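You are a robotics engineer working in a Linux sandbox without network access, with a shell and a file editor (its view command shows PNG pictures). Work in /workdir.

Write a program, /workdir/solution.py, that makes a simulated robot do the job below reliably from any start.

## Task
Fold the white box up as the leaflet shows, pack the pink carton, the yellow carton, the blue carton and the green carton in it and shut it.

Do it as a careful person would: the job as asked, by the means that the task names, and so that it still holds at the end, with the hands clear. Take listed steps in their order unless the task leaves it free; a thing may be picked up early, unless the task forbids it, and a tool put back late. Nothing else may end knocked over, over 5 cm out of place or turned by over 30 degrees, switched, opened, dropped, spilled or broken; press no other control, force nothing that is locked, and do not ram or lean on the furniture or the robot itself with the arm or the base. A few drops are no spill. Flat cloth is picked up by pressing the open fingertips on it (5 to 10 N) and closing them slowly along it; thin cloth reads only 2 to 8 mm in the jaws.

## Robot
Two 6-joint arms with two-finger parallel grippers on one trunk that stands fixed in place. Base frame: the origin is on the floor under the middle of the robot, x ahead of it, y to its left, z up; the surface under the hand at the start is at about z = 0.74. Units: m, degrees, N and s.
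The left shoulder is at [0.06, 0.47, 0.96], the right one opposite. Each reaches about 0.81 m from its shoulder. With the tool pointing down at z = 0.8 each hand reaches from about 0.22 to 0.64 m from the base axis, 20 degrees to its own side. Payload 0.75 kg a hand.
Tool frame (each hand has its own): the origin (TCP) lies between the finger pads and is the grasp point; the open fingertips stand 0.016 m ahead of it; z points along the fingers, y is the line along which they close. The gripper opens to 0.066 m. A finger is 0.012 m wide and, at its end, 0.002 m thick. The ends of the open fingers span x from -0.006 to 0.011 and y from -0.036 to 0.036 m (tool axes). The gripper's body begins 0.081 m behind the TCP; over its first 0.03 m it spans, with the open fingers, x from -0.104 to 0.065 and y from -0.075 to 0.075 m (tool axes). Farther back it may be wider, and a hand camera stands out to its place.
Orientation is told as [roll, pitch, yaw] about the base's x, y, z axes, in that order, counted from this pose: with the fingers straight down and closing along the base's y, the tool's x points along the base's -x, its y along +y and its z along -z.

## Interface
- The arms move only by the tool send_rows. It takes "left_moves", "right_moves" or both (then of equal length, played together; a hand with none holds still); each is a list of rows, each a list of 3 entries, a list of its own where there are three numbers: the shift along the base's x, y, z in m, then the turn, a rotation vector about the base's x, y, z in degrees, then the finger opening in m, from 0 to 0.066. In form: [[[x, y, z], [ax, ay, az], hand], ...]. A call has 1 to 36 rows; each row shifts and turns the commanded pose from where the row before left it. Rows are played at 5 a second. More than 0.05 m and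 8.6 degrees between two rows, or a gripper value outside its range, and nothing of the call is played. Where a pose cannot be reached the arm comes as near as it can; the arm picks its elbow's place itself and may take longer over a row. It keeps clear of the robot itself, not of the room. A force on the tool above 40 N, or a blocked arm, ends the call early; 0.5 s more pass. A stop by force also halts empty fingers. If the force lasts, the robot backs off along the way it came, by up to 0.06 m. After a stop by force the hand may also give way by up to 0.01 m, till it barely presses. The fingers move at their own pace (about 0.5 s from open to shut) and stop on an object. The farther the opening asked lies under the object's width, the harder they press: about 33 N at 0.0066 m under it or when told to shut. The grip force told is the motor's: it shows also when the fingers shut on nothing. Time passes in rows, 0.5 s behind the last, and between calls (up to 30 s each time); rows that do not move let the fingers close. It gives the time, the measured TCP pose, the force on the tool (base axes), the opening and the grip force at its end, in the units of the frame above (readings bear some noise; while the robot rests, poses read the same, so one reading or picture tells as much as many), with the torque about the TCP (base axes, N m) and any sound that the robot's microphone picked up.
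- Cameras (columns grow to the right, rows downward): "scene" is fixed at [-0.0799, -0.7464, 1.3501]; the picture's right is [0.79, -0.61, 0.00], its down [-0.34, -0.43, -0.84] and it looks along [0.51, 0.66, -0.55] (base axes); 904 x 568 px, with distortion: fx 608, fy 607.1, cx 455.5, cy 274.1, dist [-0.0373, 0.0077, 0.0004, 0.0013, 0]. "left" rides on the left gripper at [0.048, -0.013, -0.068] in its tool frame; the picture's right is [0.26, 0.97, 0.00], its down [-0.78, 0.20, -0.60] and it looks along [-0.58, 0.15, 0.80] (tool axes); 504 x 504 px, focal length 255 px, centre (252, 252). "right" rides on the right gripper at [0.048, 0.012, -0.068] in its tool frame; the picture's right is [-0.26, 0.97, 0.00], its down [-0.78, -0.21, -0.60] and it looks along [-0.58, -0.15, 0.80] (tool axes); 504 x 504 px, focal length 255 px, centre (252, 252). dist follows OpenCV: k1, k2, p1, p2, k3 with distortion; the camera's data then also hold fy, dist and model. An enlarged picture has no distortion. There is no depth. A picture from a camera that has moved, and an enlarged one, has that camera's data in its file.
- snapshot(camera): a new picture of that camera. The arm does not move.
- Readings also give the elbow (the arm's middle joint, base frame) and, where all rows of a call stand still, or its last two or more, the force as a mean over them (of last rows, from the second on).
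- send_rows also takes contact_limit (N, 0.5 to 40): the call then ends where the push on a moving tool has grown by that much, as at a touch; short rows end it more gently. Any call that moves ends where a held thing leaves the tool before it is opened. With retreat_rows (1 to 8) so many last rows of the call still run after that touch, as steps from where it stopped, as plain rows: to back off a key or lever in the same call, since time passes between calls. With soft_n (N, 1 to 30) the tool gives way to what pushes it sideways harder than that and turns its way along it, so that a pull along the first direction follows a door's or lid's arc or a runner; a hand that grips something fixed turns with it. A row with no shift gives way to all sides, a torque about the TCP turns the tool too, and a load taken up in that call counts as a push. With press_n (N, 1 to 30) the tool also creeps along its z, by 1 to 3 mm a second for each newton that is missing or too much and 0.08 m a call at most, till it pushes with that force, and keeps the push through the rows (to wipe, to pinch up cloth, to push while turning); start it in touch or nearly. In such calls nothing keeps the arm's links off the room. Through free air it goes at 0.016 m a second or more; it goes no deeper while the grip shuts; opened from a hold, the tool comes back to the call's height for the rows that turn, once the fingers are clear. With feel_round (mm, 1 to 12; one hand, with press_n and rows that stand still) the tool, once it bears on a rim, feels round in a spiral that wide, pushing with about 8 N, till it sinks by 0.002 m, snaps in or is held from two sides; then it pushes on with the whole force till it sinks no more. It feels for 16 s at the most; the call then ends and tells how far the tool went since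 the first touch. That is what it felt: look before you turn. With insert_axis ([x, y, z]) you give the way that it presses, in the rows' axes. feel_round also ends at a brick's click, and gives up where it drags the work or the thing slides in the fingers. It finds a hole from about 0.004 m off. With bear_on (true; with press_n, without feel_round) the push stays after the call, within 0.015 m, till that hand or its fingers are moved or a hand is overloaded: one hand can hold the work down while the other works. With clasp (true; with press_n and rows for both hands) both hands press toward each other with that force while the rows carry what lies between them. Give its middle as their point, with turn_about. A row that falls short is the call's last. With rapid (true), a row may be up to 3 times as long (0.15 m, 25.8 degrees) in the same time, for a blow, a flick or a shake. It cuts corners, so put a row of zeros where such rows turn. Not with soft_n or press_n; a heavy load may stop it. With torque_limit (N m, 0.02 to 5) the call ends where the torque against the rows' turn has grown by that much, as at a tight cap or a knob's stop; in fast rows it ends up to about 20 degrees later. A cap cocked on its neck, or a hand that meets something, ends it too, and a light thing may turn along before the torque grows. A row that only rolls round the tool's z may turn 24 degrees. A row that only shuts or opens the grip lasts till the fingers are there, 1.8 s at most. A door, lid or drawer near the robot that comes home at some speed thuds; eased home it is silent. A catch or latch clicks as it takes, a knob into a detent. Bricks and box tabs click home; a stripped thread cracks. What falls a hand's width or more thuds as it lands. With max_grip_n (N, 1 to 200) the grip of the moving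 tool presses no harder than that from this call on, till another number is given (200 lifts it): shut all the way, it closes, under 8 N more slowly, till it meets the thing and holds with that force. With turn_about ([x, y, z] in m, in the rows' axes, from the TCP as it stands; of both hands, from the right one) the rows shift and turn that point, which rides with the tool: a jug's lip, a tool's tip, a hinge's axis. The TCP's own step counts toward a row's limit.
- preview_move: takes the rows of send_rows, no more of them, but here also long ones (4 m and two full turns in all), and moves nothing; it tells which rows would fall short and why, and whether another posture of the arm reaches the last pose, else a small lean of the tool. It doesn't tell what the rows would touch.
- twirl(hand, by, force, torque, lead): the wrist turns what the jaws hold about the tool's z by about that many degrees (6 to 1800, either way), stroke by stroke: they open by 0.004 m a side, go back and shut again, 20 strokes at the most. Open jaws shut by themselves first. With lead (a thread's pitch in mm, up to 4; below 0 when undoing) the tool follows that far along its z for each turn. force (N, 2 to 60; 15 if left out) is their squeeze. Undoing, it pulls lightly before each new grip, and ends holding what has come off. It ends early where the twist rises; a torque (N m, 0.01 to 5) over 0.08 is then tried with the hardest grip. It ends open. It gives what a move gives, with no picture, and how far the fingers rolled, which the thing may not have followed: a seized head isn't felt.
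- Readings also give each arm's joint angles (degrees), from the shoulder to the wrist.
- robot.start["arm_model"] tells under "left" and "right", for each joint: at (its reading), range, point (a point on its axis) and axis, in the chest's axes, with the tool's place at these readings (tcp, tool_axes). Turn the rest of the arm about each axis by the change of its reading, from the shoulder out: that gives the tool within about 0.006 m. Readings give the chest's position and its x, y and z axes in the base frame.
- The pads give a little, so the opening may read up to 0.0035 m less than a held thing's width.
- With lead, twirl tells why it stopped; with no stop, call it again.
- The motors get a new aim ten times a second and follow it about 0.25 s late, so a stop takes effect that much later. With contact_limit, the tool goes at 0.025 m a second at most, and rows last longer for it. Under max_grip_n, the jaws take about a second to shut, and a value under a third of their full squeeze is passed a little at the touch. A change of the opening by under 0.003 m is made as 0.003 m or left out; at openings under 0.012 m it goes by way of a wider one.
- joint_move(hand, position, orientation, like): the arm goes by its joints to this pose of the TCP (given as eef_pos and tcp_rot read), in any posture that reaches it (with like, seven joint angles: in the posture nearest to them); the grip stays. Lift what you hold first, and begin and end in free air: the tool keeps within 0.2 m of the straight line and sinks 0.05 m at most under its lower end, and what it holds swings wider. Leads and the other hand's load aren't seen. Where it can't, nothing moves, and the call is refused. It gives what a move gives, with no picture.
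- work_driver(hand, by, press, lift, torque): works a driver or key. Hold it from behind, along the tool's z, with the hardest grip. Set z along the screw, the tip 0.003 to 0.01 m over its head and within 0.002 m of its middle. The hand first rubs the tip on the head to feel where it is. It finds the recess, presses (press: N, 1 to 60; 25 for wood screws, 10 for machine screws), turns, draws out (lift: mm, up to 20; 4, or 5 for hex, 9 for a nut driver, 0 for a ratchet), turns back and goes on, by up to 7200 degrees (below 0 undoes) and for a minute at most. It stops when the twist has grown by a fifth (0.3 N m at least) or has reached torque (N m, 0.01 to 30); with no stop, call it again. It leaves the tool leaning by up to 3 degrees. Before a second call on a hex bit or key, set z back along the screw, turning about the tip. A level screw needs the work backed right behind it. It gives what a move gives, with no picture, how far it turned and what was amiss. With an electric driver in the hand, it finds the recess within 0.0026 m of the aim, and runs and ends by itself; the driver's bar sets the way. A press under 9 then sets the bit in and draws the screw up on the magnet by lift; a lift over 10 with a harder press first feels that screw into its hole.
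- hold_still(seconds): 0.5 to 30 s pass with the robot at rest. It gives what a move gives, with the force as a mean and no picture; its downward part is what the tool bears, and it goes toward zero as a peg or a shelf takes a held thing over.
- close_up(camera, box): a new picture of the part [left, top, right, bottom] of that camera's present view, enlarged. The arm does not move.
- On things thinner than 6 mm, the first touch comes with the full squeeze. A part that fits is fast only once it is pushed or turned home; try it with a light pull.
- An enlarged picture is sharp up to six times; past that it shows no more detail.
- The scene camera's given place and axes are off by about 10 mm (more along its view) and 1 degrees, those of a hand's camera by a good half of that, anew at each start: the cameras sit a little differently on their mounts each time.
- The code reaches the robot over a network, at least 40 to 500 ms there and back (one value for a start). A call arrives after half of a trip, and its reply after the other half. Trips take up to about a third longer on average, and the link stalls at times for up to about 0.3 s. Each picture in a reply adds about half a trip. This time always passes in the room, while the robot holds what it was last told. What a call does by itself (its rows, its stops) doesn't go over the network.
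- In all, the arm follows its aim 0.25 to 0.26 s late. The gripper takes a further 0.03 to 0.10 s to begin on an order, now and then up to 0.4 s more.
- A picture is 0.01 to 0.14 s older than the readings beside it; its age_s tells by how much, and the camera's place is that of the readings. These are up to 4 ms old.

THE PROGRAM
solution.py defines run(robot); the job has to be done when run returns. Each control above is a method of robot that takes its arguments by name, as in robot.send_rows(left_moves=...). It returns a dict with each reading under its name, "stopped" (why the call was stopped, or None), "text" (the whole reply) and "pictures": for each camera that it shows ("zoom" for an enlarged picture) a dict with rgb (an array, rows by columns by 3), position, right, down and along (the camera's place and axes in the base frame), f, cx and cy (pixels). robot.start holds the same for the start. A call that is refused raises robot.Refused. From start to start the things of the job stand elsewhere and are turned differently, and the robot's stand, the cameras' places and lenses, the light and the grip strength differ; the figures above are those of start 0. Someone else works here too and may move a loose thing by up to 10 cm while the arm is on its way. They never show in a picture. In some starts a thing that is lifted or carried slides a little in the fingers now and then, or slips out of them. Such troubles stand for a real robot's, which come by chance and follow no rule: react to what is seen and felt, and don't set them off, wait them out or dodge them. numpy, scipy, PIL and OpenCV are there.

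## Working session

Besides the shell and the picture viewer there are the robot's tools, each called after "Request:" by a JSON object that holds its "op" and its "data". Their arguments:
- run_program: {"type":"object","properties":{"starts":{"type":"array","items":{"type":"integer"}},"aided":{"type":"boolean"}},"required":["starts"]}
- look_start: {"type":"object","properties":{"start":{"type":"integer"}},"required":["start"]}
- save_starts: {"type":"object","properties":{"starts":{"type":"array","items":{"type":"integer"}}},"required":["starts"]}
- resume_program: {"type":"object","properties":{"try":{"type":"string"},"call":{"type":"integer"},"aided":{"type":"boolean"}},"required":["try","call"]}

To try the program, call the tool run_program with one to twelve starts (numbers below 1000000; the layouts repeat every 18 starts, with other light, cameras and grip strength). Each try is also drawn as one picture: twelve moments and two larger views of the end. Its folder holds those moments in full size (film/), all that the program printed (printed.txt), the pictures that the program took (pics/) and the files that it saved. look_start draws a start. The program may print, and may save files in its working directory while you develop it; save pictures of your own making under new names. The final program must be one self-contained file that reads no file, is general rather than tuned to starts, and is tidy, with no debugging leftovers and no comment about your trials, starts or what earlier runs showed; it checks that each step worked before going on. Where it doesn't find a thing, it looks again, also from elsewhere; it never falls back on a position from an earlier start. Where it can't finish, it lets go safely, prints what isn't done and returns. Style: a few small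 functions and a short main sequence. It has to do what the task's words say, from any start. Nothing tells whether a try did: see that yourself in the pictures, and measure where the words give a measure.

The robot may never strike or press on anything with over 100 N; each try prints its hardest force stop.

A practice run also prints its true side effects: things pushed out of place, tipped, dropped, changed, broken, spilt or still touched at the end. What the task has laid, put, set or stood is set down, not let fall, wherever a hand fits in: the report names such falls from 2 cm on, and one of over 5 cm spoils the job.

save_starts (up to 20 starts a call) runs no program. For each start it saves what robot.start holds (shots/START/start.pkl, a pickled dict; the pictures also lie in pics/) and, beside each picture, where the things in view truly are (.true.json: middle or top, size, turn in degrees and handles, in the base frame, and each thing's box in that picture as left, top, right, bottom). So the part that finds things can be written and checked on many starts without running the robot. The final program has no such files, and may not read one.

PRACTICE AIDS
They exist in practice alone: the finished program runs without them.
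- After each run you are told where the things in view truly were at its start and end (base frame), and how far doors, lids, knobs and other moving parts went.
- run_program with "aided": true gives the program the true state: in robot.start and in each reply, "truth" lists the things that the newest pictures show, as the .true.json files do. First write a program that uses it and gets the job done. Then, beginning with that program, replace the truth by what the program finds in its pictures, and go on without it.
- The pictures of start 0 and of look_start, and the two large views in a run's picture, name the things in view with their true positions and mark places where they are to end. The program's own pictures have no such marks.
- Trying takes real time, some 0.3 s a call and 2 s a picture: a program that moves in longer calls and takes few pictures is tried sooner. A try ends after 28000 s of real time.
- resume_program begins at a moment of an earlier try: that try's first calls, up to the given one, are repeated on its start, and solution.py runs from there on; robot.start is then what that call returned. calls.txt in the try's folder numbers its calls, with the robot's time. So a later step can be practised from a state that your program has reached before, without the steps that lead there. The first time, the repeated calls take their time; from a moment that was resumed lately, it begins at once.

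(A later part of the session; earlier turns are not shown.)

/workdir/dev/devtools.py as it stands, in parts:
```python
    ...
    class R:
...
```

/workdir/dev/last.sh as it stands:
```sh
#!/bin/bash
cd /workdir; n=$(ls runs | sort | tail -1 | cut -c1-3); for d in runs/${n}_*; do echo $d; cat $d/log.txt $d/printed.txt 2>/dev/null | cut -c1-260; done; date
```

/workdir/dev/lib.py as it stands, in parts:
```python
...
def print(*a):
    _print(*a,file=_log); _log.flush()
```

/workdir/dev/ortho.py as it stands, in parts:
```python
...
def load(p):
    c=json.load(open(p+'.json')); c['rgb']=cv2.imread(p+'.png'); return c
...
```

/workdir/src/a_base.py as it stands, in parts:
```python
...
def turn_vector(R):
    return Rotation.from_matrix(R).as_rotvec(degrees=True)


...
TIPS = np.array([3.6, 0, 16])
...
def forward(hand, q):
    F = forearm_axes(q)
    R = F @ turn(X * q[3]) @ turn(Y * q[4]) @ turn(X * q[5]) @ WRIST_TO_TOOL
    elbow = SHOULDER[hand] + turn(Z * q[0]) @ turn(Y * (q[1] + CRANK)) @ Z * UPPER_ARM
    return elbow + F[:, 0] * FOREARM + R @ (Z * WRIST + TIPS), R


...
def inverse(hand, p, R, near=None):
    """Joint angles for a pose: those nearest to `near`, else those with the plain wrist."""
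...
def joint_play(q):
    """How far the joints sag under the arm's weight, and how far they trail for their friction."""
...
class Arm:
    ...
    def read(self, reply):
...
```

```bash
cd /workdir; dev/last.sh; cat > dev/an6.py <<'E'
import sys,glob,pickle
exec(open('/workdir/src/a_base.py').read()); np.set_printoptions(precision=2,suppress=True,linewidth=170)
rows=[]
for r in sys.argv[1:]:
    f=open(glob.glob('/workdir/runs/%03d_*'%int(r))[0]+'/states.pkl','rb'); t0=None
    try:
        while True:
            t,_,_,arms=pickle.load(f); a=arms[1]
            if 'moment' not in a or t==t0: continue
            t0=t; q=a['q']; p,R=a['aim']; qc=inverse('right',p+R@TIPS,R,q); p0,R0=forward('right',q); p0=p0-R0@TIPS
            tau=[]
            for e in np.eye(6):
                p1,R1=forward('right',q+e*.1); p1=p1-R1@TIPS
                tau.append(-((p1-p0)/1e3@a['force']+np.radians(turn_vector(R1@R0.T))@a['moment'])/np.radians(.1))
            rows.append(np.r_[qc-q+joint_play(q)[0],tau])
    except EOFError: pass
rows=np.array(rows)
for j in range(6):
    k=np.polyfit(rows[:,6+j],rows[:,j],1); print(j,'K',57.3/k[0],'off',k[1],'res',np.std(rows[:,j]-np.polyval(k,rows[:,6+j])),'tau range',rows[:,6+j].min(),rows[:,6+j].max())
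E
python3 dev/an6.py 27
```

```text
runs/027_start15
look1 r t27 ok 56/56 [ 389.9 -178.7  739.6  183.5] err [-4.1  2.3] 1 |  | true 
press   t29 out [47.5  1.4] in [-18.4   2.9] lean 1.4 pitch 0.2 yaw 0.7 F [-2. -1. 23.] gap 65.9 0.0 ang [0.0] -285
        on flap: r 47.5 h -0.1
close   t30 out [43.9  1.4] in [-18.5   2.7] lean 1.3 pitch 0.1 yaw 0.7 F [-2.  0. 23.] gap 62.4 6.4 ang [0.0] -285
        on flap: r 43.9 h -0.1
roll    t31 out [43.9  6.2] in [-18.4   2.8] lean -3.1 pitch 0.1 yaw 0.8 F [-0. -3. 26.] gap 62.4 5.3 ang [6.3] -285
        on flap: r 44.1 h -0.2
roll    t33 out [27.2 10.3] in [-17.4   3.3] lean -8.9 pitch 0.1 yaw 0.3 F [-4.  2. 16.] gap 45.2 0.9 ang [0.7] -284
        on flap: r 27.3 h 8.4
roll    t34 out [25.8 14.9] in [-17.6   3.4] lean -14.8 pitch 0.2 yaw -1.3 F [-1.  2. 15.] gap 44.9 0.1 ang [0.7] -284
        on flap: r 25.9 h 13.1
roll    t35 out [23.5 20.7] in [-17.1   3.7] lean -22.8 pitch 0.3 yaw -2.4 F [ 0.  3. 15.] gap 44.1 0.1 ang [0.7] -284
        on flap: r 23.8 h 18.9
roll    t36 out [19. 27.] in [-17.6   4. ] lean -32.1 pitch 0.1 yaw -3.4 F [ 2.  6. 16.] gap 43.3 0.0 ang [0.7] -284
        on flap: r 19.3 h 25.3
look2 r t38 ok 54/54 [ 388.9 -177.7  739.6  183.8] err [-5.1  2.3] 1 |  | true lf=0.7
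look3 r t43 ok 97/97 [ 391.4 -175.4  739.7  183.5] err [-2.6  4.6] 1 |  | true 
press   t46 out [58.1  2.4] in [-7.8  3.6] lean 1.0 pitch -0.1 yaw 0.1 F [-4. -1. 20.] gap 65.9 0.2 ang [0.0] -94
        on flap: r 58.1 h 0.9
close   t47 out [53.1  2. ] in [-7.4  3.2] lean 1.1 pitch -0.4 yaw 0.5 F [-4. -1. 22.] gap 60.5 8.3 ang [0.0] -93
        on flap: r 53.1 h 0.5
roll    t48 out [43.2  6.2] in [-6.6  3.5] lean -3.1 pitch -0.3 yaw 0.7 F [-6. -1. 24.] gap 49.9 3.0 ang [0.0] -93
        on flap: r 43.2 h 4.7
roll    t49 out [39.2 10.1] in [-5.9  3.4] lean -8.3 pitch -0.0 yaw 0.7 F [-4. -1. 24.] gap 45.6 1.6 ang [0.0] -92
        on flap: r 39.2 h 8.6
roll    t50 out [37.  15.7] in [-6.3  3.7] lean -15.4 pitch 0.1 yaw -0.5 F [-2.  0. 22.] gap 44.9 0.0 ang [0.0] -92
        on flap: r 37.0 h 14.2
roll    t51 out [33.6 21.9] in [-6.7  4. ] lean -23.9 pitch -0.0 yaw -1.8 F [-1.  2. 20.] gap 44.1 0.0 ang [0.0] -92
        on flap: r 33.6 h 20.4
roll    t52 out [29.2 28.2] in [-7.1  4. ] lean -33.7 pitch 0.2 yaw -3.3 F [-1.  1. 20.] gap 43.7 0.1 ang [0.0] -92
        on flap: r 29.2 h 26.7
look4 r t54 FAIL 55/94 [ 394.5 -176.6  739.7  183.7] err [-1.5  3.4] 1 | ls=46 | true 
look5 r t58 ok 119/119 [ 392.2 -175.5  739.7  184. ] err [-3.8  4.5] 1 |  | true 
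press   t61 out [54.3  1.8] in [-11.5   3.7] lean 1.7 pitch -0.0 yaw -1.1 F [-1.  2. 25.] gap 65.9 0.9 ang [0.0] -100
        on flap: r 54.3 h 0.3
close   t62 out [52.8  1.7] in [-11.2   3.6] lean 1.7 pitch -0.1 yaw -1.2 F [-2.  2. 20.] gap 64.0 8.0 ang [-0.0] -100
        on flap: r 52.8 h 0.2
roll    t64 out [26.7 27.4] in [-10.4   4.4] lean -31.7 pitch 0.0 yaw 1.6 F [-2. -2. 17.] gap 43.7 0.0 ang [0.1] -99
        on flap: r 26.8 h 25.8
look6 r t67 ok 118/118 [ 394.3 -174.2  739.7  183.6] err [-3.7  4.8] 1 |  | true 
look7 r t70 ok 255/283 [ 393.7 -175.9  739.8  183.5] err [-4.3  3.1] 0 |  | true lf=0.7
press   t73 out [48.4  1.2] in [-17.5   3.1] lean 1.6 pitch 0.2 yaw -0.3 F [-1.  3. 24.] gap 65.9 0.0 ang [0.1] -96
        on flap: r 48.3 h -0.3
close   t74 out [44.9  1.1] in [-16.7   3.1] lean 1.9 pitch 0.2 yaw -0.4 F [-3.  3. 19.] gap 61.6 6.4 ang [0.1] -96
        on flap: r 44.9 h -0.5
roll    t77 out [23.2 29.5] in [-15.6   4.1] lean -33.3 pitch -0.0 yaw -0.2 F [-2.  1. 15.] gap 46.4 0.0 ang [0.1] -95
        on flap: r 23.2 h 28.0
look8 r t79 ok 254/280 [ 393.4 -175.6  739.8  183.5] err [-4.6  3.4] 0 | rlw=3 | true lf=0.7
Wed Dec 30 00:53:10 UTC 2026
0 K 140.78334759299554 off -0.3274705557908969 res 0.23273939138444352 tau range -1.5740836260076176 0.9475854007085817
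1 K 303.0991262753812 off 0.11739232992586175 res 0.5208001697476985 tau range -0.6983542940892651 11.602732286322949
2 K 259.39502041573684 off 0.01263450057039401 res 0.40773472087824997 tau range -1.1974543630965222 5.319357221734919
3 K 70.92760690747245 off 0.6568679072292494 res 0.41620510171110925 tau range -0.8335345921878262 1.6200149424899672
4 K 249.4611361772224 off 0.40130568903168123 res 0.5860971539480347 tau range -1.5952829092110938 1.0336703931884093
5 K 26.95945481354422 off -0.7919721378937384 res 0.5293057454185494 tau range -0.1327173778894004 0.12831941888583093
```

```bash
cd /workdir; cat >> dev/an6.py <<'E'
for r in rows[:32]: print(r[:6],r[6:])
E
python3 dev/an6.py 27 | tail -32
```

```text
[-0.11  0.16  0.48  0.69 -0.17 -0.42] [-0.5   0.01  0.08 -0.17 -0.02 -0.  ]
[-0.03  0.2   0.46  0.75 -0.02 -0.86] [-0.57 -0.13 -0.44 -0.1  -0.28  0.05]
[-0.54  1.35  0.93 -0.36 -0.   -0.88] [-0.58  7.56  3.01 -0.79 -0.64 -0.04]
[-0.67  1.3   0.99  0.28 -0.04 -1.18] [-0.52  8.01  3.78 -0.71 -0.24 -0.08]
[-0.21  1.21  1.07 -0.1   0.01  0.31] [-0.06  8.32  3.02 -0.29 -0.63  0.13]
[-1.3   1.13  0.95  0.56  0.06 -0.95] [-1.57  5.83  3.47 -0.32  0.43  0.08]
[-0.69  1.12  0.86  0.27  0.27 -0.91] [-0.35  5.73  3.6   0.17  0.36 -0.08]
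[ 0.04  1.22  0.83  0.55  0.41 -0.62] [ 0.2   5.82  3.75  0.68 -0.03 -0.13]
[ 0.33  1.36  0.87  1.22 -0.01 -0.99] [ 0.64  6.57  4.58  1.62 -0.47 -0.11]
[-0.77 -1.33  0.04  1.48  0.32 -1.86] [ 0.07 -0.7  -0.49  0.05  0.    0.01]
[-0.34  0.62  0.47  0.47  0.02 -0.47] [ 0.18 -0.43 -0.74  0.1  -0.48  0.01]
[-0.4   0.77  0.    0.45  0.   -0.24] [-0.52 -0.4  -1.2  -0.2  -0.93 -0.01]
[-0.63  2.48  0.65 -0.39  0.16 -0.65] [-0.71  9.7   3.55 -0.67 -1.46 -0.03]
[-0.76  2.41  0.77  0.18  0.13 -0.49] [-0.62 10.32  3.75 -0.57 -1.6  -0.02]
[-0.76  2.37  0.74  0.28 -0.09 -0.13] [-0.88 10.95  3.78 -0.51 -1.59  0.01]
[-0.61  2.11  1.08  0.21 -0.19  0.51] [-0.91 11.6   4.59 -0.2  -0.89  0.12]
[-0.59  2.17  0.87  1.06  0.44 -0.59] [-0.69 10.72  5.01  0.15  0.08  0.08]
[-0.59  1.85  1.49  1.32 -0.17 -0.97] [-1.09  9.97  5.32  0.4   0.64  0.01]
[-0.65  1.64  1.8   0.75 -0.89 -0.8 ] [-0.4   9.91  5.23  0.78 -0.06 -0.  ]
[-0.29  1.35 -1.46  0.76  1.42 -0.33] [-0.03 -0.68 -1.12  0.02 -0.65  0.02]
[-0.59  0.61  0.4   0.89 -0.25 -1.28] [0.07 0.41 0.33 0.04 0.03 0.  ]
[-0.59  0.57  0.39  1.26 -0.1  -1.67] [-0.48  0.4   0.49 -0.11  0.12  0.04]
[ 0.07  1.77  1.21  1.92  0.26 -1.09] [0.88 9.05 4.25 0.93 0.16 0.08]
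[ 0.01  1.83  0.97  1.49  0.33 -1.18] [0.93 7.66 3.96 0.64 0.35 0.03]
[-0.53  2.21  0.13 -0.36  1.11 -0.04] [-0.09  7.16  3.63 -0.83 -0.81  0.06]
[-0.51 -1.01  0.19  0.54  0.71 -1.11] [ 0.05 -0.35  0.89  0.    0.57  0.01]
[ 0.11  0.12 -0.27  0.49  1.41 -0.17] [ 0.03  0.75  0.94 -0.01  0.23 -0.01]
[-0.4  -0.13 -0.32  1.2   1.13 -1.49] [ 0.21 -0.08 -0.71  0.02 -0.43 -0.03]
[-0.13  1.07  0.63  1.52  1.5  -1.25] [0.66 6.95 3.77 0.42 1.02 0.06]
[-0.23  1.13  0.33  1.67  1.76 -1.63] [0.95 5.66 3.91 0.43 1.03 0.05]
[-0.02  1.32 -0.36  0.35  1.11 -0.78] [ 0.29  4.57  1.87  0.11 -1.03 -0.04]
[-0.3  -0.81  0.08  0.51  0.61 -0.55] [ 0.05 -0.08  0.57 -0.01  0.31 -0.01]
```

```bash
cd /workdir && ls && wc -l src/* dev/*.py
```

```text
dev
pics
runs
shots
solution.py
src
start0
  455 src/a_base.py
   90 src/b_cell.py
   26 src/c_fold.py
   32 dev/an1.py
   19 dev/an2.py
   26 dev/an3.py
   44 dev/an4.py
   43 dev/an5.py
   20 dev/an6.py
   18 dev/b2.py
   13 dev/build.py
   49 dev/devtools.py
   20 dev/e1.py
   16 dev/e10.py
   24 dev/e11.py
   30 dev/e12.py
   24 dev/e13.py
    8 dev/e14.py
    8 dev/e15.py
   18 dev/e16.py
   15 dev/e2.py
   11 dev/e3.py
   21 dev/e4.py
   19 dev/e5.py
   13 dev/e6.py
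   12 dev/e7.py
   36 dev/e8.py
   36 dev/e9.py
   21 dev/geo.py
  112 dev/lib.py
   71 dev/lib0.py
   15 dev/maps.py
   26 dev/maps2.py
   16 dev/ortho.py
   73 dev/prims.py
    9 dev/sheet.py
  122 dev/vis.py
   24 dev/x.py
   30 dev/x1.py
   10 dev/xc.py
   34 dev/xx.py
 1709 total
```

```bash
cd /workdir && cat src/a_base.py
```

```text
"""Fold the white mailer box, pack the four cartons in it and shut it.

Lengths are in mm, angles in degrees, forces in N. The box's own axes: x to its right side,
y to its back wall, z up. A hand's pose is that of the point midway between its fingertips.
"""
from collections import namedtuple

import cv2
import numpy as np
from scipy.ndimage import map_coordinates
from scipy.optimize import least_squares
from scipy.spatial.transform import Rotation

X, Y, Z = np.eye(3)


class Failed(Exception):
    """A step that could not be done."""


# ---------------------------------------------------------------- geometry

def sin(a):
    return np.sin(np.radians(a))


def cos(a):
    return np.cos(np.radians(a))


def atan2(y, x):
    return np.degrees(np.arctan2(y, x))


def wrap(a):
    return (a + 180) % 360 - 180


def unit(v):
    return np.asarray(v, float) / np.linalg.norm(v)


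def turn(vector):
    """Rotation matrix of a rotation vector."""
    return cv2.Rodrigues(np.radians(np.asarray(vector, float)))[0]


def turn_vector(R):
    return Rotation.from_matrix(R).as_rotvec(degrees=True)


def pointing_down(across):
    """Axes of a hand that points down and closes along this level direction."""
    return np.column_stack([np.cross(across, -Z), across, -Z])


# ---------------------------------------------------------------- the arms

SHOULDER = {'left': np.array([60., 470, 960]), 'right': np.array([60., -470, 960])}
UPPER_ARM, FOREARM, WRIST, CRANK = 305.9, 300.0, 200.0, 11.31
WRIST_TO_TOOL = np.array([[0., 0, 1], [0, 1, 0], [-1, 0, 0]])
TIPS = np.array([3.6, 0, 16])
STIFFNESS = np.array([86, 530, 455, 21, 74, 21])  # N m per radian
OPEN = 66

# press: force that the hand is to exert; finger: which fingertip exerts it (-1 or 1, 0 for both).
Pose = namedtuple('Pose', 'p R gap press finger', defaults=(np.zeros(3), 0))


def forearm_axes(q):
    return turn(Z * q[0]) @ turn(Y * (q[1] + q[2] - 90))


def forward(hand, q):
    F = forearm_axes(q)
    R = F @ turn(X * q[3]) @ turn(Y * q[4]) @ turn(X * q[5]) @ WRIST_TO_TOOL
    elbow = SHOULDER[hand] + turn(Z * q[0]) @ turn(Y * (q[1] + CRANK)) @ Z * UPPER_ARM
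    return elbow + F[:, 0] * FOREARM + R @ (Z * WRIST + TIPS), R


def wrist_from_shoulder(hand, p, R):
    return p - R @ (Z * WRIST + TIPS) - SHOULDER[hand]


def inverse(hand, p, R, near=None):
    """Joint angles for a pose: those nearest to `near`, else those with the plain wrist."""
    w = wrist_from_shoulder(hand, p, R)
    d = np.linalg.norm(w)
    up, down = (np.degrees(np.arccos(min(1, (a * a + d * d - b * b) / (2 * a * d))))
                for a, b in ((UPPER_ARM, FOREARM), (FOREARM, UPPER_ARM)))
    q = np.zeros(6)
    q[:3] = atan2(w[1], w[0]), 90 - atan2(w[2], np.hypot(*w[:2])) - up - CRANK, up + down + CRANK
    W = forearm_axes(q).T @ R @ WRIST_TO_TOOL.T
    q[3:] = atan2(W[1, 0], -W[2, 0]), atan2(np.hypot(*W[1:, 0]), W[0, 0]), atan2(W[0, 1], W[0, 2])
    if near is None:
        return q
    flipped = q * [1, 1, 1, 1, -1, 1] + [0, 0, 0, 180, 0, 180]
    return min((near + wrap(c - near) for c in (q, flipped)), key=lambda c: abs(c - near).sum())


def joint_play(q):
    """How far the joints sag under the arm's weight, and how far they trail for their friction."""
    hand = (turn(Y * (q[1] + q[2] - 90)) @ turn(X * q[3]) @ turn(Y * q[4]))[0, 0]
    elbow = 0.0152 * FOREARM * sin(q[1] + q[2]) + 0.745 * hand
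    shoulder = elbow + 0.0309 * UPPER_ARM * sin(q[1] + CRANK)
    return (np.array([0, 0.11 * shoulder, 0.15 * elbow, 0, 0, 0]),
            np.array([0.19, 0.43 + 0.028 * abs(shoulder), 0.47, 0.2, 0.18, 0.2]))


def joint_give(hand, q, pose):
    """How far the joints' aims must lie beyond the joints for the hand to press as the pose asks."""
    def finger(angles):
        p, R = forward(hand, angles)
        return p + R[:, 1] * pose.finger * pose.gap / 2
    levers = np.array([finger(q + e * 0.1) - finger(q) for e in np.eye(6)]) / np.radians(0.1) / 1000
    return np.degrees(levers @ pose.press / STIFFNESS)


class Arm:
    """One arm: its readings, and the rows that bring it to a pose in spite of its soft joints."""

    def __init__(self, hand, reply):
        self.hand = hand
        self.offset = np.zeros(6)
        self.read(reply)
        self.bias = np.zeros(6)
        self.restart(min(OPEN, round(self.opening)))
        self.aim = self.tool(self.q - joint_play(self.q)[0])

    def tool(self, q):
        p, R = forward(self.hand, q)
        return p - R @ TIPS, R

    def read(self, reply):
        R = Rotation.from_euler('xyz', reply[self.hand + '_tcp_rot'], degrees=True).as_matrix() * [-1, 1, -1]
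        p = np.array(reply[self.hand + '_eef_pos']) * 1000 + R @ TIPS
        m = -1 if self.hand == 'left' else 1
        self.q = inverse(self.hand, p, R, np.delete(reply[self.hand + '_joint angles'], 2) * [m, 1, 1, m, 1, m])
        self.opening = reply[self.hand + '_finger_gap'] * 1000
        self.grip = reply[self.hand + '_finger_force']
        self.force = np.array(reply[self.hand + '_force'])

    def restart(self, gap):
        """Go on from where the arm is, as the robot does after a stop."""
        self.want, self.driven, self.trail = self.q.copy(), self.q.copy(), np.zeros(6)
        self.aim = self.tool(self.q)
        self.last = Pose(*self.pose(), gap)

    def pose(self):
        return forward(self.hand, self.q + self.offset)

    def goal(self):
        p, R = forward(self.hand, self.want + self.offset)
        return self.last._replace(p=p, R=R)

    def steps(self, poses, shift, angle):
        """The path through these poses, in steps of one row."""
        a, out = self.goal(), []
        for b in poses:
            w = turn_vector(b.R @ a.R.T)
            n = int(max(np.linalg.norm(b.p - a.p) / shift, np.linalg.norm(w) / angle) + 0.999) or 1
            out += [Pose(a.p + (b.p - a.p) * k, turn(w * k) @ a.R, a.gap + (b.gap - a.gap) * k,
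                         a.press + (b.press - a.press) * k, b.finger or a.finger) for k in np.arange(1, n + 1) / n]
            a = b
        return out

    def row(self, pose):
        self.want = inverse(self.hand, pose.p, pose.R, self.want + self.offset) - self.offset
        q = self.want + joint_give(self.hand, self.want, pose)
        if not (pose.press.any() and np.allclose(pose.press, self.last.press)):
            self.trail = np.clip(self.trail + (q - self.driven) / 0.05, -1, 1)
        self.driven, self.last = q, pose
        sag, friction = joint_play(q)
        before, self.aim = self.aim, self.tool(q - sag + self.trail * friction - self.bias)
        return [((self.aim[0] - before[0]) / 1000).tolist(), turn_vector(self.aim[1] @ before[1].T).tolist(),
                float(np.clip(pose.gap, 0, OPEN)) / 1000]


# ---------------------------------------------------------------- the box as a model

HALF_CARD = 1.5
Panel = namedtuple('Panel', 'parent crease outward outline')


def make_panels():
    """The panels of the flat blank, parents first."""
    def both(*half):
        return np.array([*half, *((-x, y) for x, y in half[::-1])], float)

    panels = {
        'base': Panel(None, (0, 0), (0, 1), both((96.5, -81.5), (96.5, 81.5))),
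        'front wall': Panel('base', (0, -81.5), (0, -1), both((97.3, -135.5), (97.3, -81.5))),
        'wall top': Panel('front wall', (0, -135), (0, -1), both((93, -141.5), (93, -135))),
        'inner wall': Panel('wall top', (0, -141.5), (0, -1), both((90, -193.5), (93, -141.5))),
        'back wall': Panel('base', (0, 81.5), (0, 1), both((97, 81.5), (97, 135))),
        'lid': Panel('back wall', (0, 135), (0, 1), both((92.2, 135), (92.2, 287.2))),
        'lid flap': Panel('lid', (0, 287.2), (0, 1), both((86.7, 287.2), (75.3, 331.5)))}
    right = {
        'side': ('base', (96.5, 0), (1, 0), [(96.5, -78.5), (149.5, -78.5), (149.5, 78.5), (96.5, 78.5)]),
        'front ear': ('side', (123, -78.5), (0, -1),
                      [(99.5, -138.5), (138, -138.5), (148, -117), (148, -78.5), (99.5, -78.5)]),
        'back ear': ('side', (123, 78.5), (0, 1),
                     [(99.5, 78.5), (148, 78.5), (148, 117), (138, 138.5), (99.5, 138.5)]),
        'lid wing': ('lid', (92.2, 210), (1, 0),
                     [(92.2, 139.3), (107.6, 146), (119.8, 159), (129.2, 174.3), (136.7, 190), (136.7, 264),
                      (92.2, 280.3)])}
    for side, k in (('left ', -1), ('right ', 1)):
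        for name, (parent, crease, outward, outline) in right.items():
            panels[side + name] = Panel(side + parent if parent == 'side' else parent, (k * crease[0], crease[1]),
                                        (k * outward[0], outward[1]), (np.array(outline) * [k, 1])[::k])
    return panels


PANELS = make_panels()
NAMES = list(PANELS)


def within(outline, xy, margin=0.0):
    """Which points lie in a convex outline."""
    edges = np.roll(outline, -1, 0) - outline
    normals = edges[:, ::-1] * [1, -1] / np.linalg.norm(edges, axis=1)[:, None]
    return (xy @ normals.T - (outline * normals).sum(1) < margin).all(-1)


def make_edges():
    """Points along all cut edges: their panel, their place in the blank, and the way out of the card."""
    rows = [[0, k * x, y, 0, n] for k in (1, -1) for x in range(38, 70, 5) for y, n in ((-76.5, 1), (-72.5, -1))]
    for i, (name, panel) in enumerate(PANELS.items()):
        for a, b in zip(panel.outline, np.roll(panel.outline, -1, 0)):
            count, out = int(np.linalg.norm(b - a) / 5), unit(b - a)[::-1] * [1, -1]
            for k in range(count):
                p = a + (b - a) * (k + 0.5) / count
                tab = name == 'inner wall' and out[1] < -0.9 and 35 < abs(p[0]) < 70
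                if not any(within(other.outline, p + out) for other in PANELS.values()):
                    rows.append([i, *(p + 3 * tab * out), *out])
    rows = np.array(rows)
    return rows[:, 0].astype(int), np.insert(rows[:, 1:3], 2, 0, 1), np.insert(rows[:, 3:], 2, 0, 1)


EDGE_PANEL, EDGE_POINT, EDGE_OUT = make_edges()


def place_panels(centre, yaw, angles):
    """For each panel, the turn and shift that take its middle plane from the flat blank to its place."""
    Rs, shifts = [turn(Z * yaw)], [centre + Z * HALF_CARD]
    for name, angle in zip(NAMES[1:], angles):
        panel = PANELS[name]
        parent, crease = NAMES.index(panel.parent), np.array([*panel.crease, 0])
        bend = turn(np.array([panel.outward[1], -panel.outward[0], 0]) * angle)
        shifts.append(shifts[parent] + Rs[parent] @ (crease - bend @ crease))
        Rs.append(Rs[parent] @ bend)
    return np.array(Rs), np.array(shifts)


def edge_points(Rs, shifts, eye):
    """The cut edges of those faces that are turned to the eye."""
    faces = shifts + np.sign(((eye - shifts) * Rs[:, :, 2]).sum(1))[:, None] * Rs[:, :, 2] * HALF_CARD
    return np.einsum('nij,nj->ni', Rs[EDGE_PANEL], EDGE_POINT) + faces[EDGE_PANEL]


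def unhidden(Rs, shifts, eye, points):
    seen = np.ones(len(points), bool)
    for i, panel in enumerate(PANELS.values()):
        e, p = (eye - shifts[i]) @ Rs[i], (points - shifts[i]) @ Rs[i]
        t = e[2] / (e[2] - p[:, 2] + 1e-9)
        crossing = (e + (p - e) * t[:, None])[:, :2]
        seen &= ~((EDGE_PANEL != i) & (t > 0) & (t < 1) & within(panel.outline, crossing, HALF_CARD))
    return seen


# ---------------------------------------------------------------- pictures

Camera = namedtuple('Camera', 'R eye f centre')
TIP_CORNERS = np.array([[5.2, -33, 0], [-5.1, -33, 0], [-5.1, 33, 0], [5.2, 33, 0]])
# Flank, end and flank of each open finger, as the right hand's camera sees them from its nominal place.
TIP_OUTLINES = np.array([[[114.5, 250.6], [161.9, 223.1], [173.6, 244.3], [162.7, 303.2]],
                         [[374.1, 263.1], [343.2, 205.6], [341.7, 179.0], [405.9, 184.9]]])


def pixels(camera, points):
    d = (points - camera.eye) @ camera.R
    return camera.centre + camera.f * d[..., :2] / np.maximum(d[..., 2:], 1)


def brightness(picture):
    """Log brightness, in which an edge is as high in shadow as in light."""
    return cv2.GaussianBlur(np.log(picture['rgb'].astype(np.float32).mean(2) + 25), (0, 0), 0.8)


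def sample(image, uv):
    return map_coordinates(image, [uv[..., 1], uv[..., 0]], order=1, mode='nearest')


def find_steps(image, uv, normals, reach):
    """How far along each normal the best step from bright to dark lies, and its height."""
    s = np.arange(-reach - 1, reach + 1.1, 0.5)
    values = sample(image, uv[:, None] + normals[:, None] * s[:, None])
    drop, s = values[:, :-4] - values[:, 4:], s[2:-2]
    k = np.clip((drop * np.exp(-0.5 * (s / reach) ** 2)).argmax(1), 1, len(s) - 2)
    a, b, c = (drop[np.arange(len(k)), k + j] for j in (-1, 0, 1))
    return s[k] + np.clip(0.25 * (a - c) / np.minimum(a - 2 * b + c, -1e-6), -0.5, 0.5), b


def fit_fingertip(image, outline):
    def points():
        t = np.diff(outline, axis=0)
        normals = t[:, ::-1] * [-1, 1] / np.linalg.norm(t, axis=1)[:, None]
        along = outline[:3, None] + t[:, None] * np.linspace(0.13, 0.87, 15)[:, None]
        return along.reshape(-1, 2), np.repeat(normals, 15, 0)

    uv, normals = points()
    shifts = np.mgrid[-60:61:2, -60:61:2].reshape(2, -1).T
    soft = cv2.GaussianBlur(image, (0, 0), 1.5)
    outer, inner, deep = (sample(soft, uv + normals * k + shifts[:, None]) for k in (-4, 4, 6))
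    outline = outline + shifts[(np.clip(outer - inner, -0.3, 0.3) - 0.3 * deep).mean(1).argmax()]
    for reach in (6, 4, 3):
        uv, normals = points()
        found = (uv + normals * find_steps(image, uv, normals, reach)[0][:, None]).reshape(3, -1, 2)
        lines = [cv2.fitLine(np.float32(q), cv2.DIST_HUBER, 0, 0.01, 0.01).astype(float).reshape(2, 2) for q in found]
        corners = [a[1] + a[0] * np.linalg.lstsq(np.column_stack([a[0], -b[0]]), b[1] - a[1], rcond=None)[0][0]
                   for a, b in zip(lines, lines[1:])]
        ends = [a[1] + a[0] * ((p - a[1]) @ a[0]) for a, p in zip(lines[::2], outline[::3])]
        outline = np.array([ends[0], *corners, ends[1]])
    return outline


Mount = namedtuple('Mount', 'camera clear misfit')


def find_mount(arm, picture):
    """Where the camera sits on the hand, from the open fingertips, and which pixels they leave clear."""
    p, R = forward(arm.hand, arm.q)
    axes = np.column_stack([picture['right'], picture['down'], picture['along']])
    camera = Camera(R.T @ axes, (np.array(picture['position']) * 1000 - p) @ R, picture['f'],
                    np.array([picture['cx'], picture['cy']]) - 0.5)
    image, k = brightness(picture), 1 if arm.hand == 'right' else -1
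    outlines = np.array([fit_fingertip(image[:, ::k].copy(), outline) for outline in TIP_OUTLINES])
    if k < 0:
        outlines[..., 0] = image.shape[1] - 1 - outlines[..., 0]
    seen = outlines[:, 1:3].reshape(4, 2)
    fit = least_squares(lambda eye: (pixels(camera._replace(eye=eye), TIP_CORNERS * [1, k, 1]) - seen).ravel(),
                        camera.eye)
    clear = np.ones(image.shape, np.uint8)
    for a, b, c, d in outlines:
        cv2.fillPoly(clear, [np.int32([b + 12 * (a - b), b, c, c + 12 * (d - c)])], 0)
    return Mount(camera._replace(eye=fit.x), cv2.erode(clear, np.ones((13, 13), np.uint8)) > 0, abs(fit.fun).max())


# ---------------------------------------------------------------- where everything is

# The estimate: per arm six joint offsets and the camera's tilt on its mount; the box's place and yaw;
# the creases' angles; and the small error that each picture's pose has of its own.
ARM_PART = {'right': slice(0, 9), 'left': slice(9, 18)}
CENTRE, YAW, ANGLES, JITTER = slice(18, 21), 21, slice(22, 36), slice(36, 42)
ARM_SPREAD, JITTER_SPREAD = [1.2, 0.7, 0.7, 2, 1.5, 2, 0.6, 0.6, 0.6], [0.3, 0.3, 0.3, 0.15, 0.15, 0.15]


def angle_index(name):
    return ANGLES.start + NAMES.index(name) - 1


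class View:
    """One picture of a hand's camera, and how well an estimate agrees with it."""

    def __init__(self, arm, picture, mount):
        self.hand, self.q, self.mount = arm.hand, arm.q.copy(), mount
        self.rgb, self.image = picture['rgb'], brightness(picture)

    def camera(self, x):
        part, jitter = x[ARM_PART[self.hand]], x[JITTER]
        p, R = forward(self.hand, self.q + part[:6])
        R = turn(jitter[3:]) @ R @ turn(part[6:])
        return self.mount.camera._replace(R=R @ self.mount.camera.R, eye=p + jitter[:3] + R @ self.mount.camera.eye)

    def shows(self, uv):
        cells = np.int32(np.clip(uv, 0, np.array(self.image.shape[::-1]) - 1))
        return self.mount.clear[cells[..., 1], cells[..., 0]] & (cells > 3).all(-1) & (cells < len(self.image) - 4).all(-1)

    def edges(self, x):
        """The unhidden cut edges: their numbers, points, ways out of the card, and ways along the edge."""
        eye = self.camera(x).eye
        Rs, shifts = place_panels(x[CENTRE], x[YAW], x[ANGLES])
        points = edge_points(Rs, shifts, eye)
        k = np.flatnonzero(unhidden(Rs, shifts, eye, points))
        out, along = (np.einsum('nij,nj->ni', Rs[EDGE_PANEL[k]], v[k]) for v in (EDGE_OUT, np.cross(Z, EDGE_OUT)))
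        return k, points[k], out, along

    def project(self, camera, points, out, along):
        """Pixels, normals in the picture, and weights (0 where an edge can't be seen)."""
        uv = pixels(camera, points)
        t = pixels(camera, points + along) - uv
        length = np.linalg.norm(t, axis=-1) + 1e-9
        normals = t[..., ::-1] * [1, -1] / length[..., None]
        width = ((pixels(camera, points + out) - uv) * normals).sum(-1)
        usable = self.shows(uv) & ((points - camera.eye) @ camera.R[:, 2] > 20) & (abs(width) > 0.1)
        return uv, normals * np.sign(width)[..., None], usable * np.minimum(length, 1)

    def support(self, soft, blur, *edges):
        uv, normals, weight = self.project(*edges)
        drop = sample(soft, uv - normals * blur) - sample(soft, uv + normals * blur)
        return (weight * (np.clip(drop, -0.05, 0.3) - 0.08)).sum(-1)

    def search_place(self, x, shift, angle):
        """The estimate with the box shifted and turned, by up to so much, to where the picture shows it."""
        camera, (_, points, out, along) = self.camera(x), self.edges(x)
        step = max(4, shift / 15)
        blur = np.clip(0.6 * step * camera.f / (camera.eye[2] - x[CENTRE][2]), 2, 6)
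        soft, every = cv2.GaussianBlur(self.image, (0, 0), blur * 0.7), 2 + int(shift > 60)
        grid = np.arange(-shift, shift + 0.1, step)
        shifts = np.array([(a, b, 0) for a in grid for b in grid])
        best = (-np.inf,)
        for yaw in np.arange(-angle, angle + 0.1, step * 0.4):
            R = turn(Z * yaw).T
            moved = (points[::every] - x[CENTRE]) @ R + x[CENTRE] + shifts[:, None]
            score = self.support(soft, blur, camera, moved, out[::every] @ R, along[::every] @ R)
            score -= (shifts ** 2).sum(1) / shift ** 2 * 0.3
            best = max(best, (score.max(), yaw, score.argmax()))
        x = x.copy()
        x[CENTRE] += shifts[best[2]]
        x[YAW] += best[1]
        return x

    def search_angle(self, x, name, low, high):
        """The estimate with one crease at the angle that the picture shows."""
        camera, soft, trials = self.camera(x), cv2.GaussianBlur(self.image, (0, 0), 1.2), []
        for angle in np.arange(low, high + 0.1, 1.5):
            trial = x.copy()
            trial[angle_index(name)] = angle
            trials.append((self.support(soft, 2, camera, *self.edges(trial)[1:]), angle, trial))
        return max(trials, key=lambda t: t[:2])[2]

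    def fit(self, mean, covariance, x):
        """Kalman update from the cut edges, begun at x: estimate, covariance, and the edges expected and found."""
        root = np.linalg.cholesky(covariance)
        z = np.linalg.solve(root, x - mean)
        for reach in (14, 9, 6, 4, 3, 3):
            k, *edges = self.edges(x)
            uv, normals, weight = self.project(self.camera(x), *edges)
            k, uv, normals, weight = (v[weight > 0] for v in (k, uv, normals, weight))
            gap, height = find_steps(self.image, uv, normals, reach)
            weight = weight * np.clip((height - 0.05) / 0.15, 0, 1) * self.shows(uv + normals * gap[:, None])
            J = np.zeros((len(k), len(x)))
            for i, nudged in enumerate(x + np.eye(len(x)) * 0.01):
                camera = self.camera(nudged)
                points = edge_points(*place_panels(nudged[CENTRE], nudged[YAW], nudged[ANGLES]), self.camera(x).eye)
                J[:, i] = ((pixels(camera, points[k]) - uv) * normals).sum(1) / 0.01
            J, step = J @ root, np.zeros(len(x))
            for scale in reach / np.array([1, 2, 4, 5]):
                w = weight / (1 + ((gap - J @ step) / scale) ** 2) ** 2 / max(2, reach / 1.5) ** 2
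                information = J.T @ (J * w[:, None]) + np.eye(len(x))
                step = np.linalg.solve(information, J.T @ (w * gap) - z)
            z = z + step
            x = mean + root @ z
        found = (abs(gap - J @ step) < 1.5) & (height > 0.08)
        return x, root @ np.linalg.inv(information) @ root.T, k, k[found]
```

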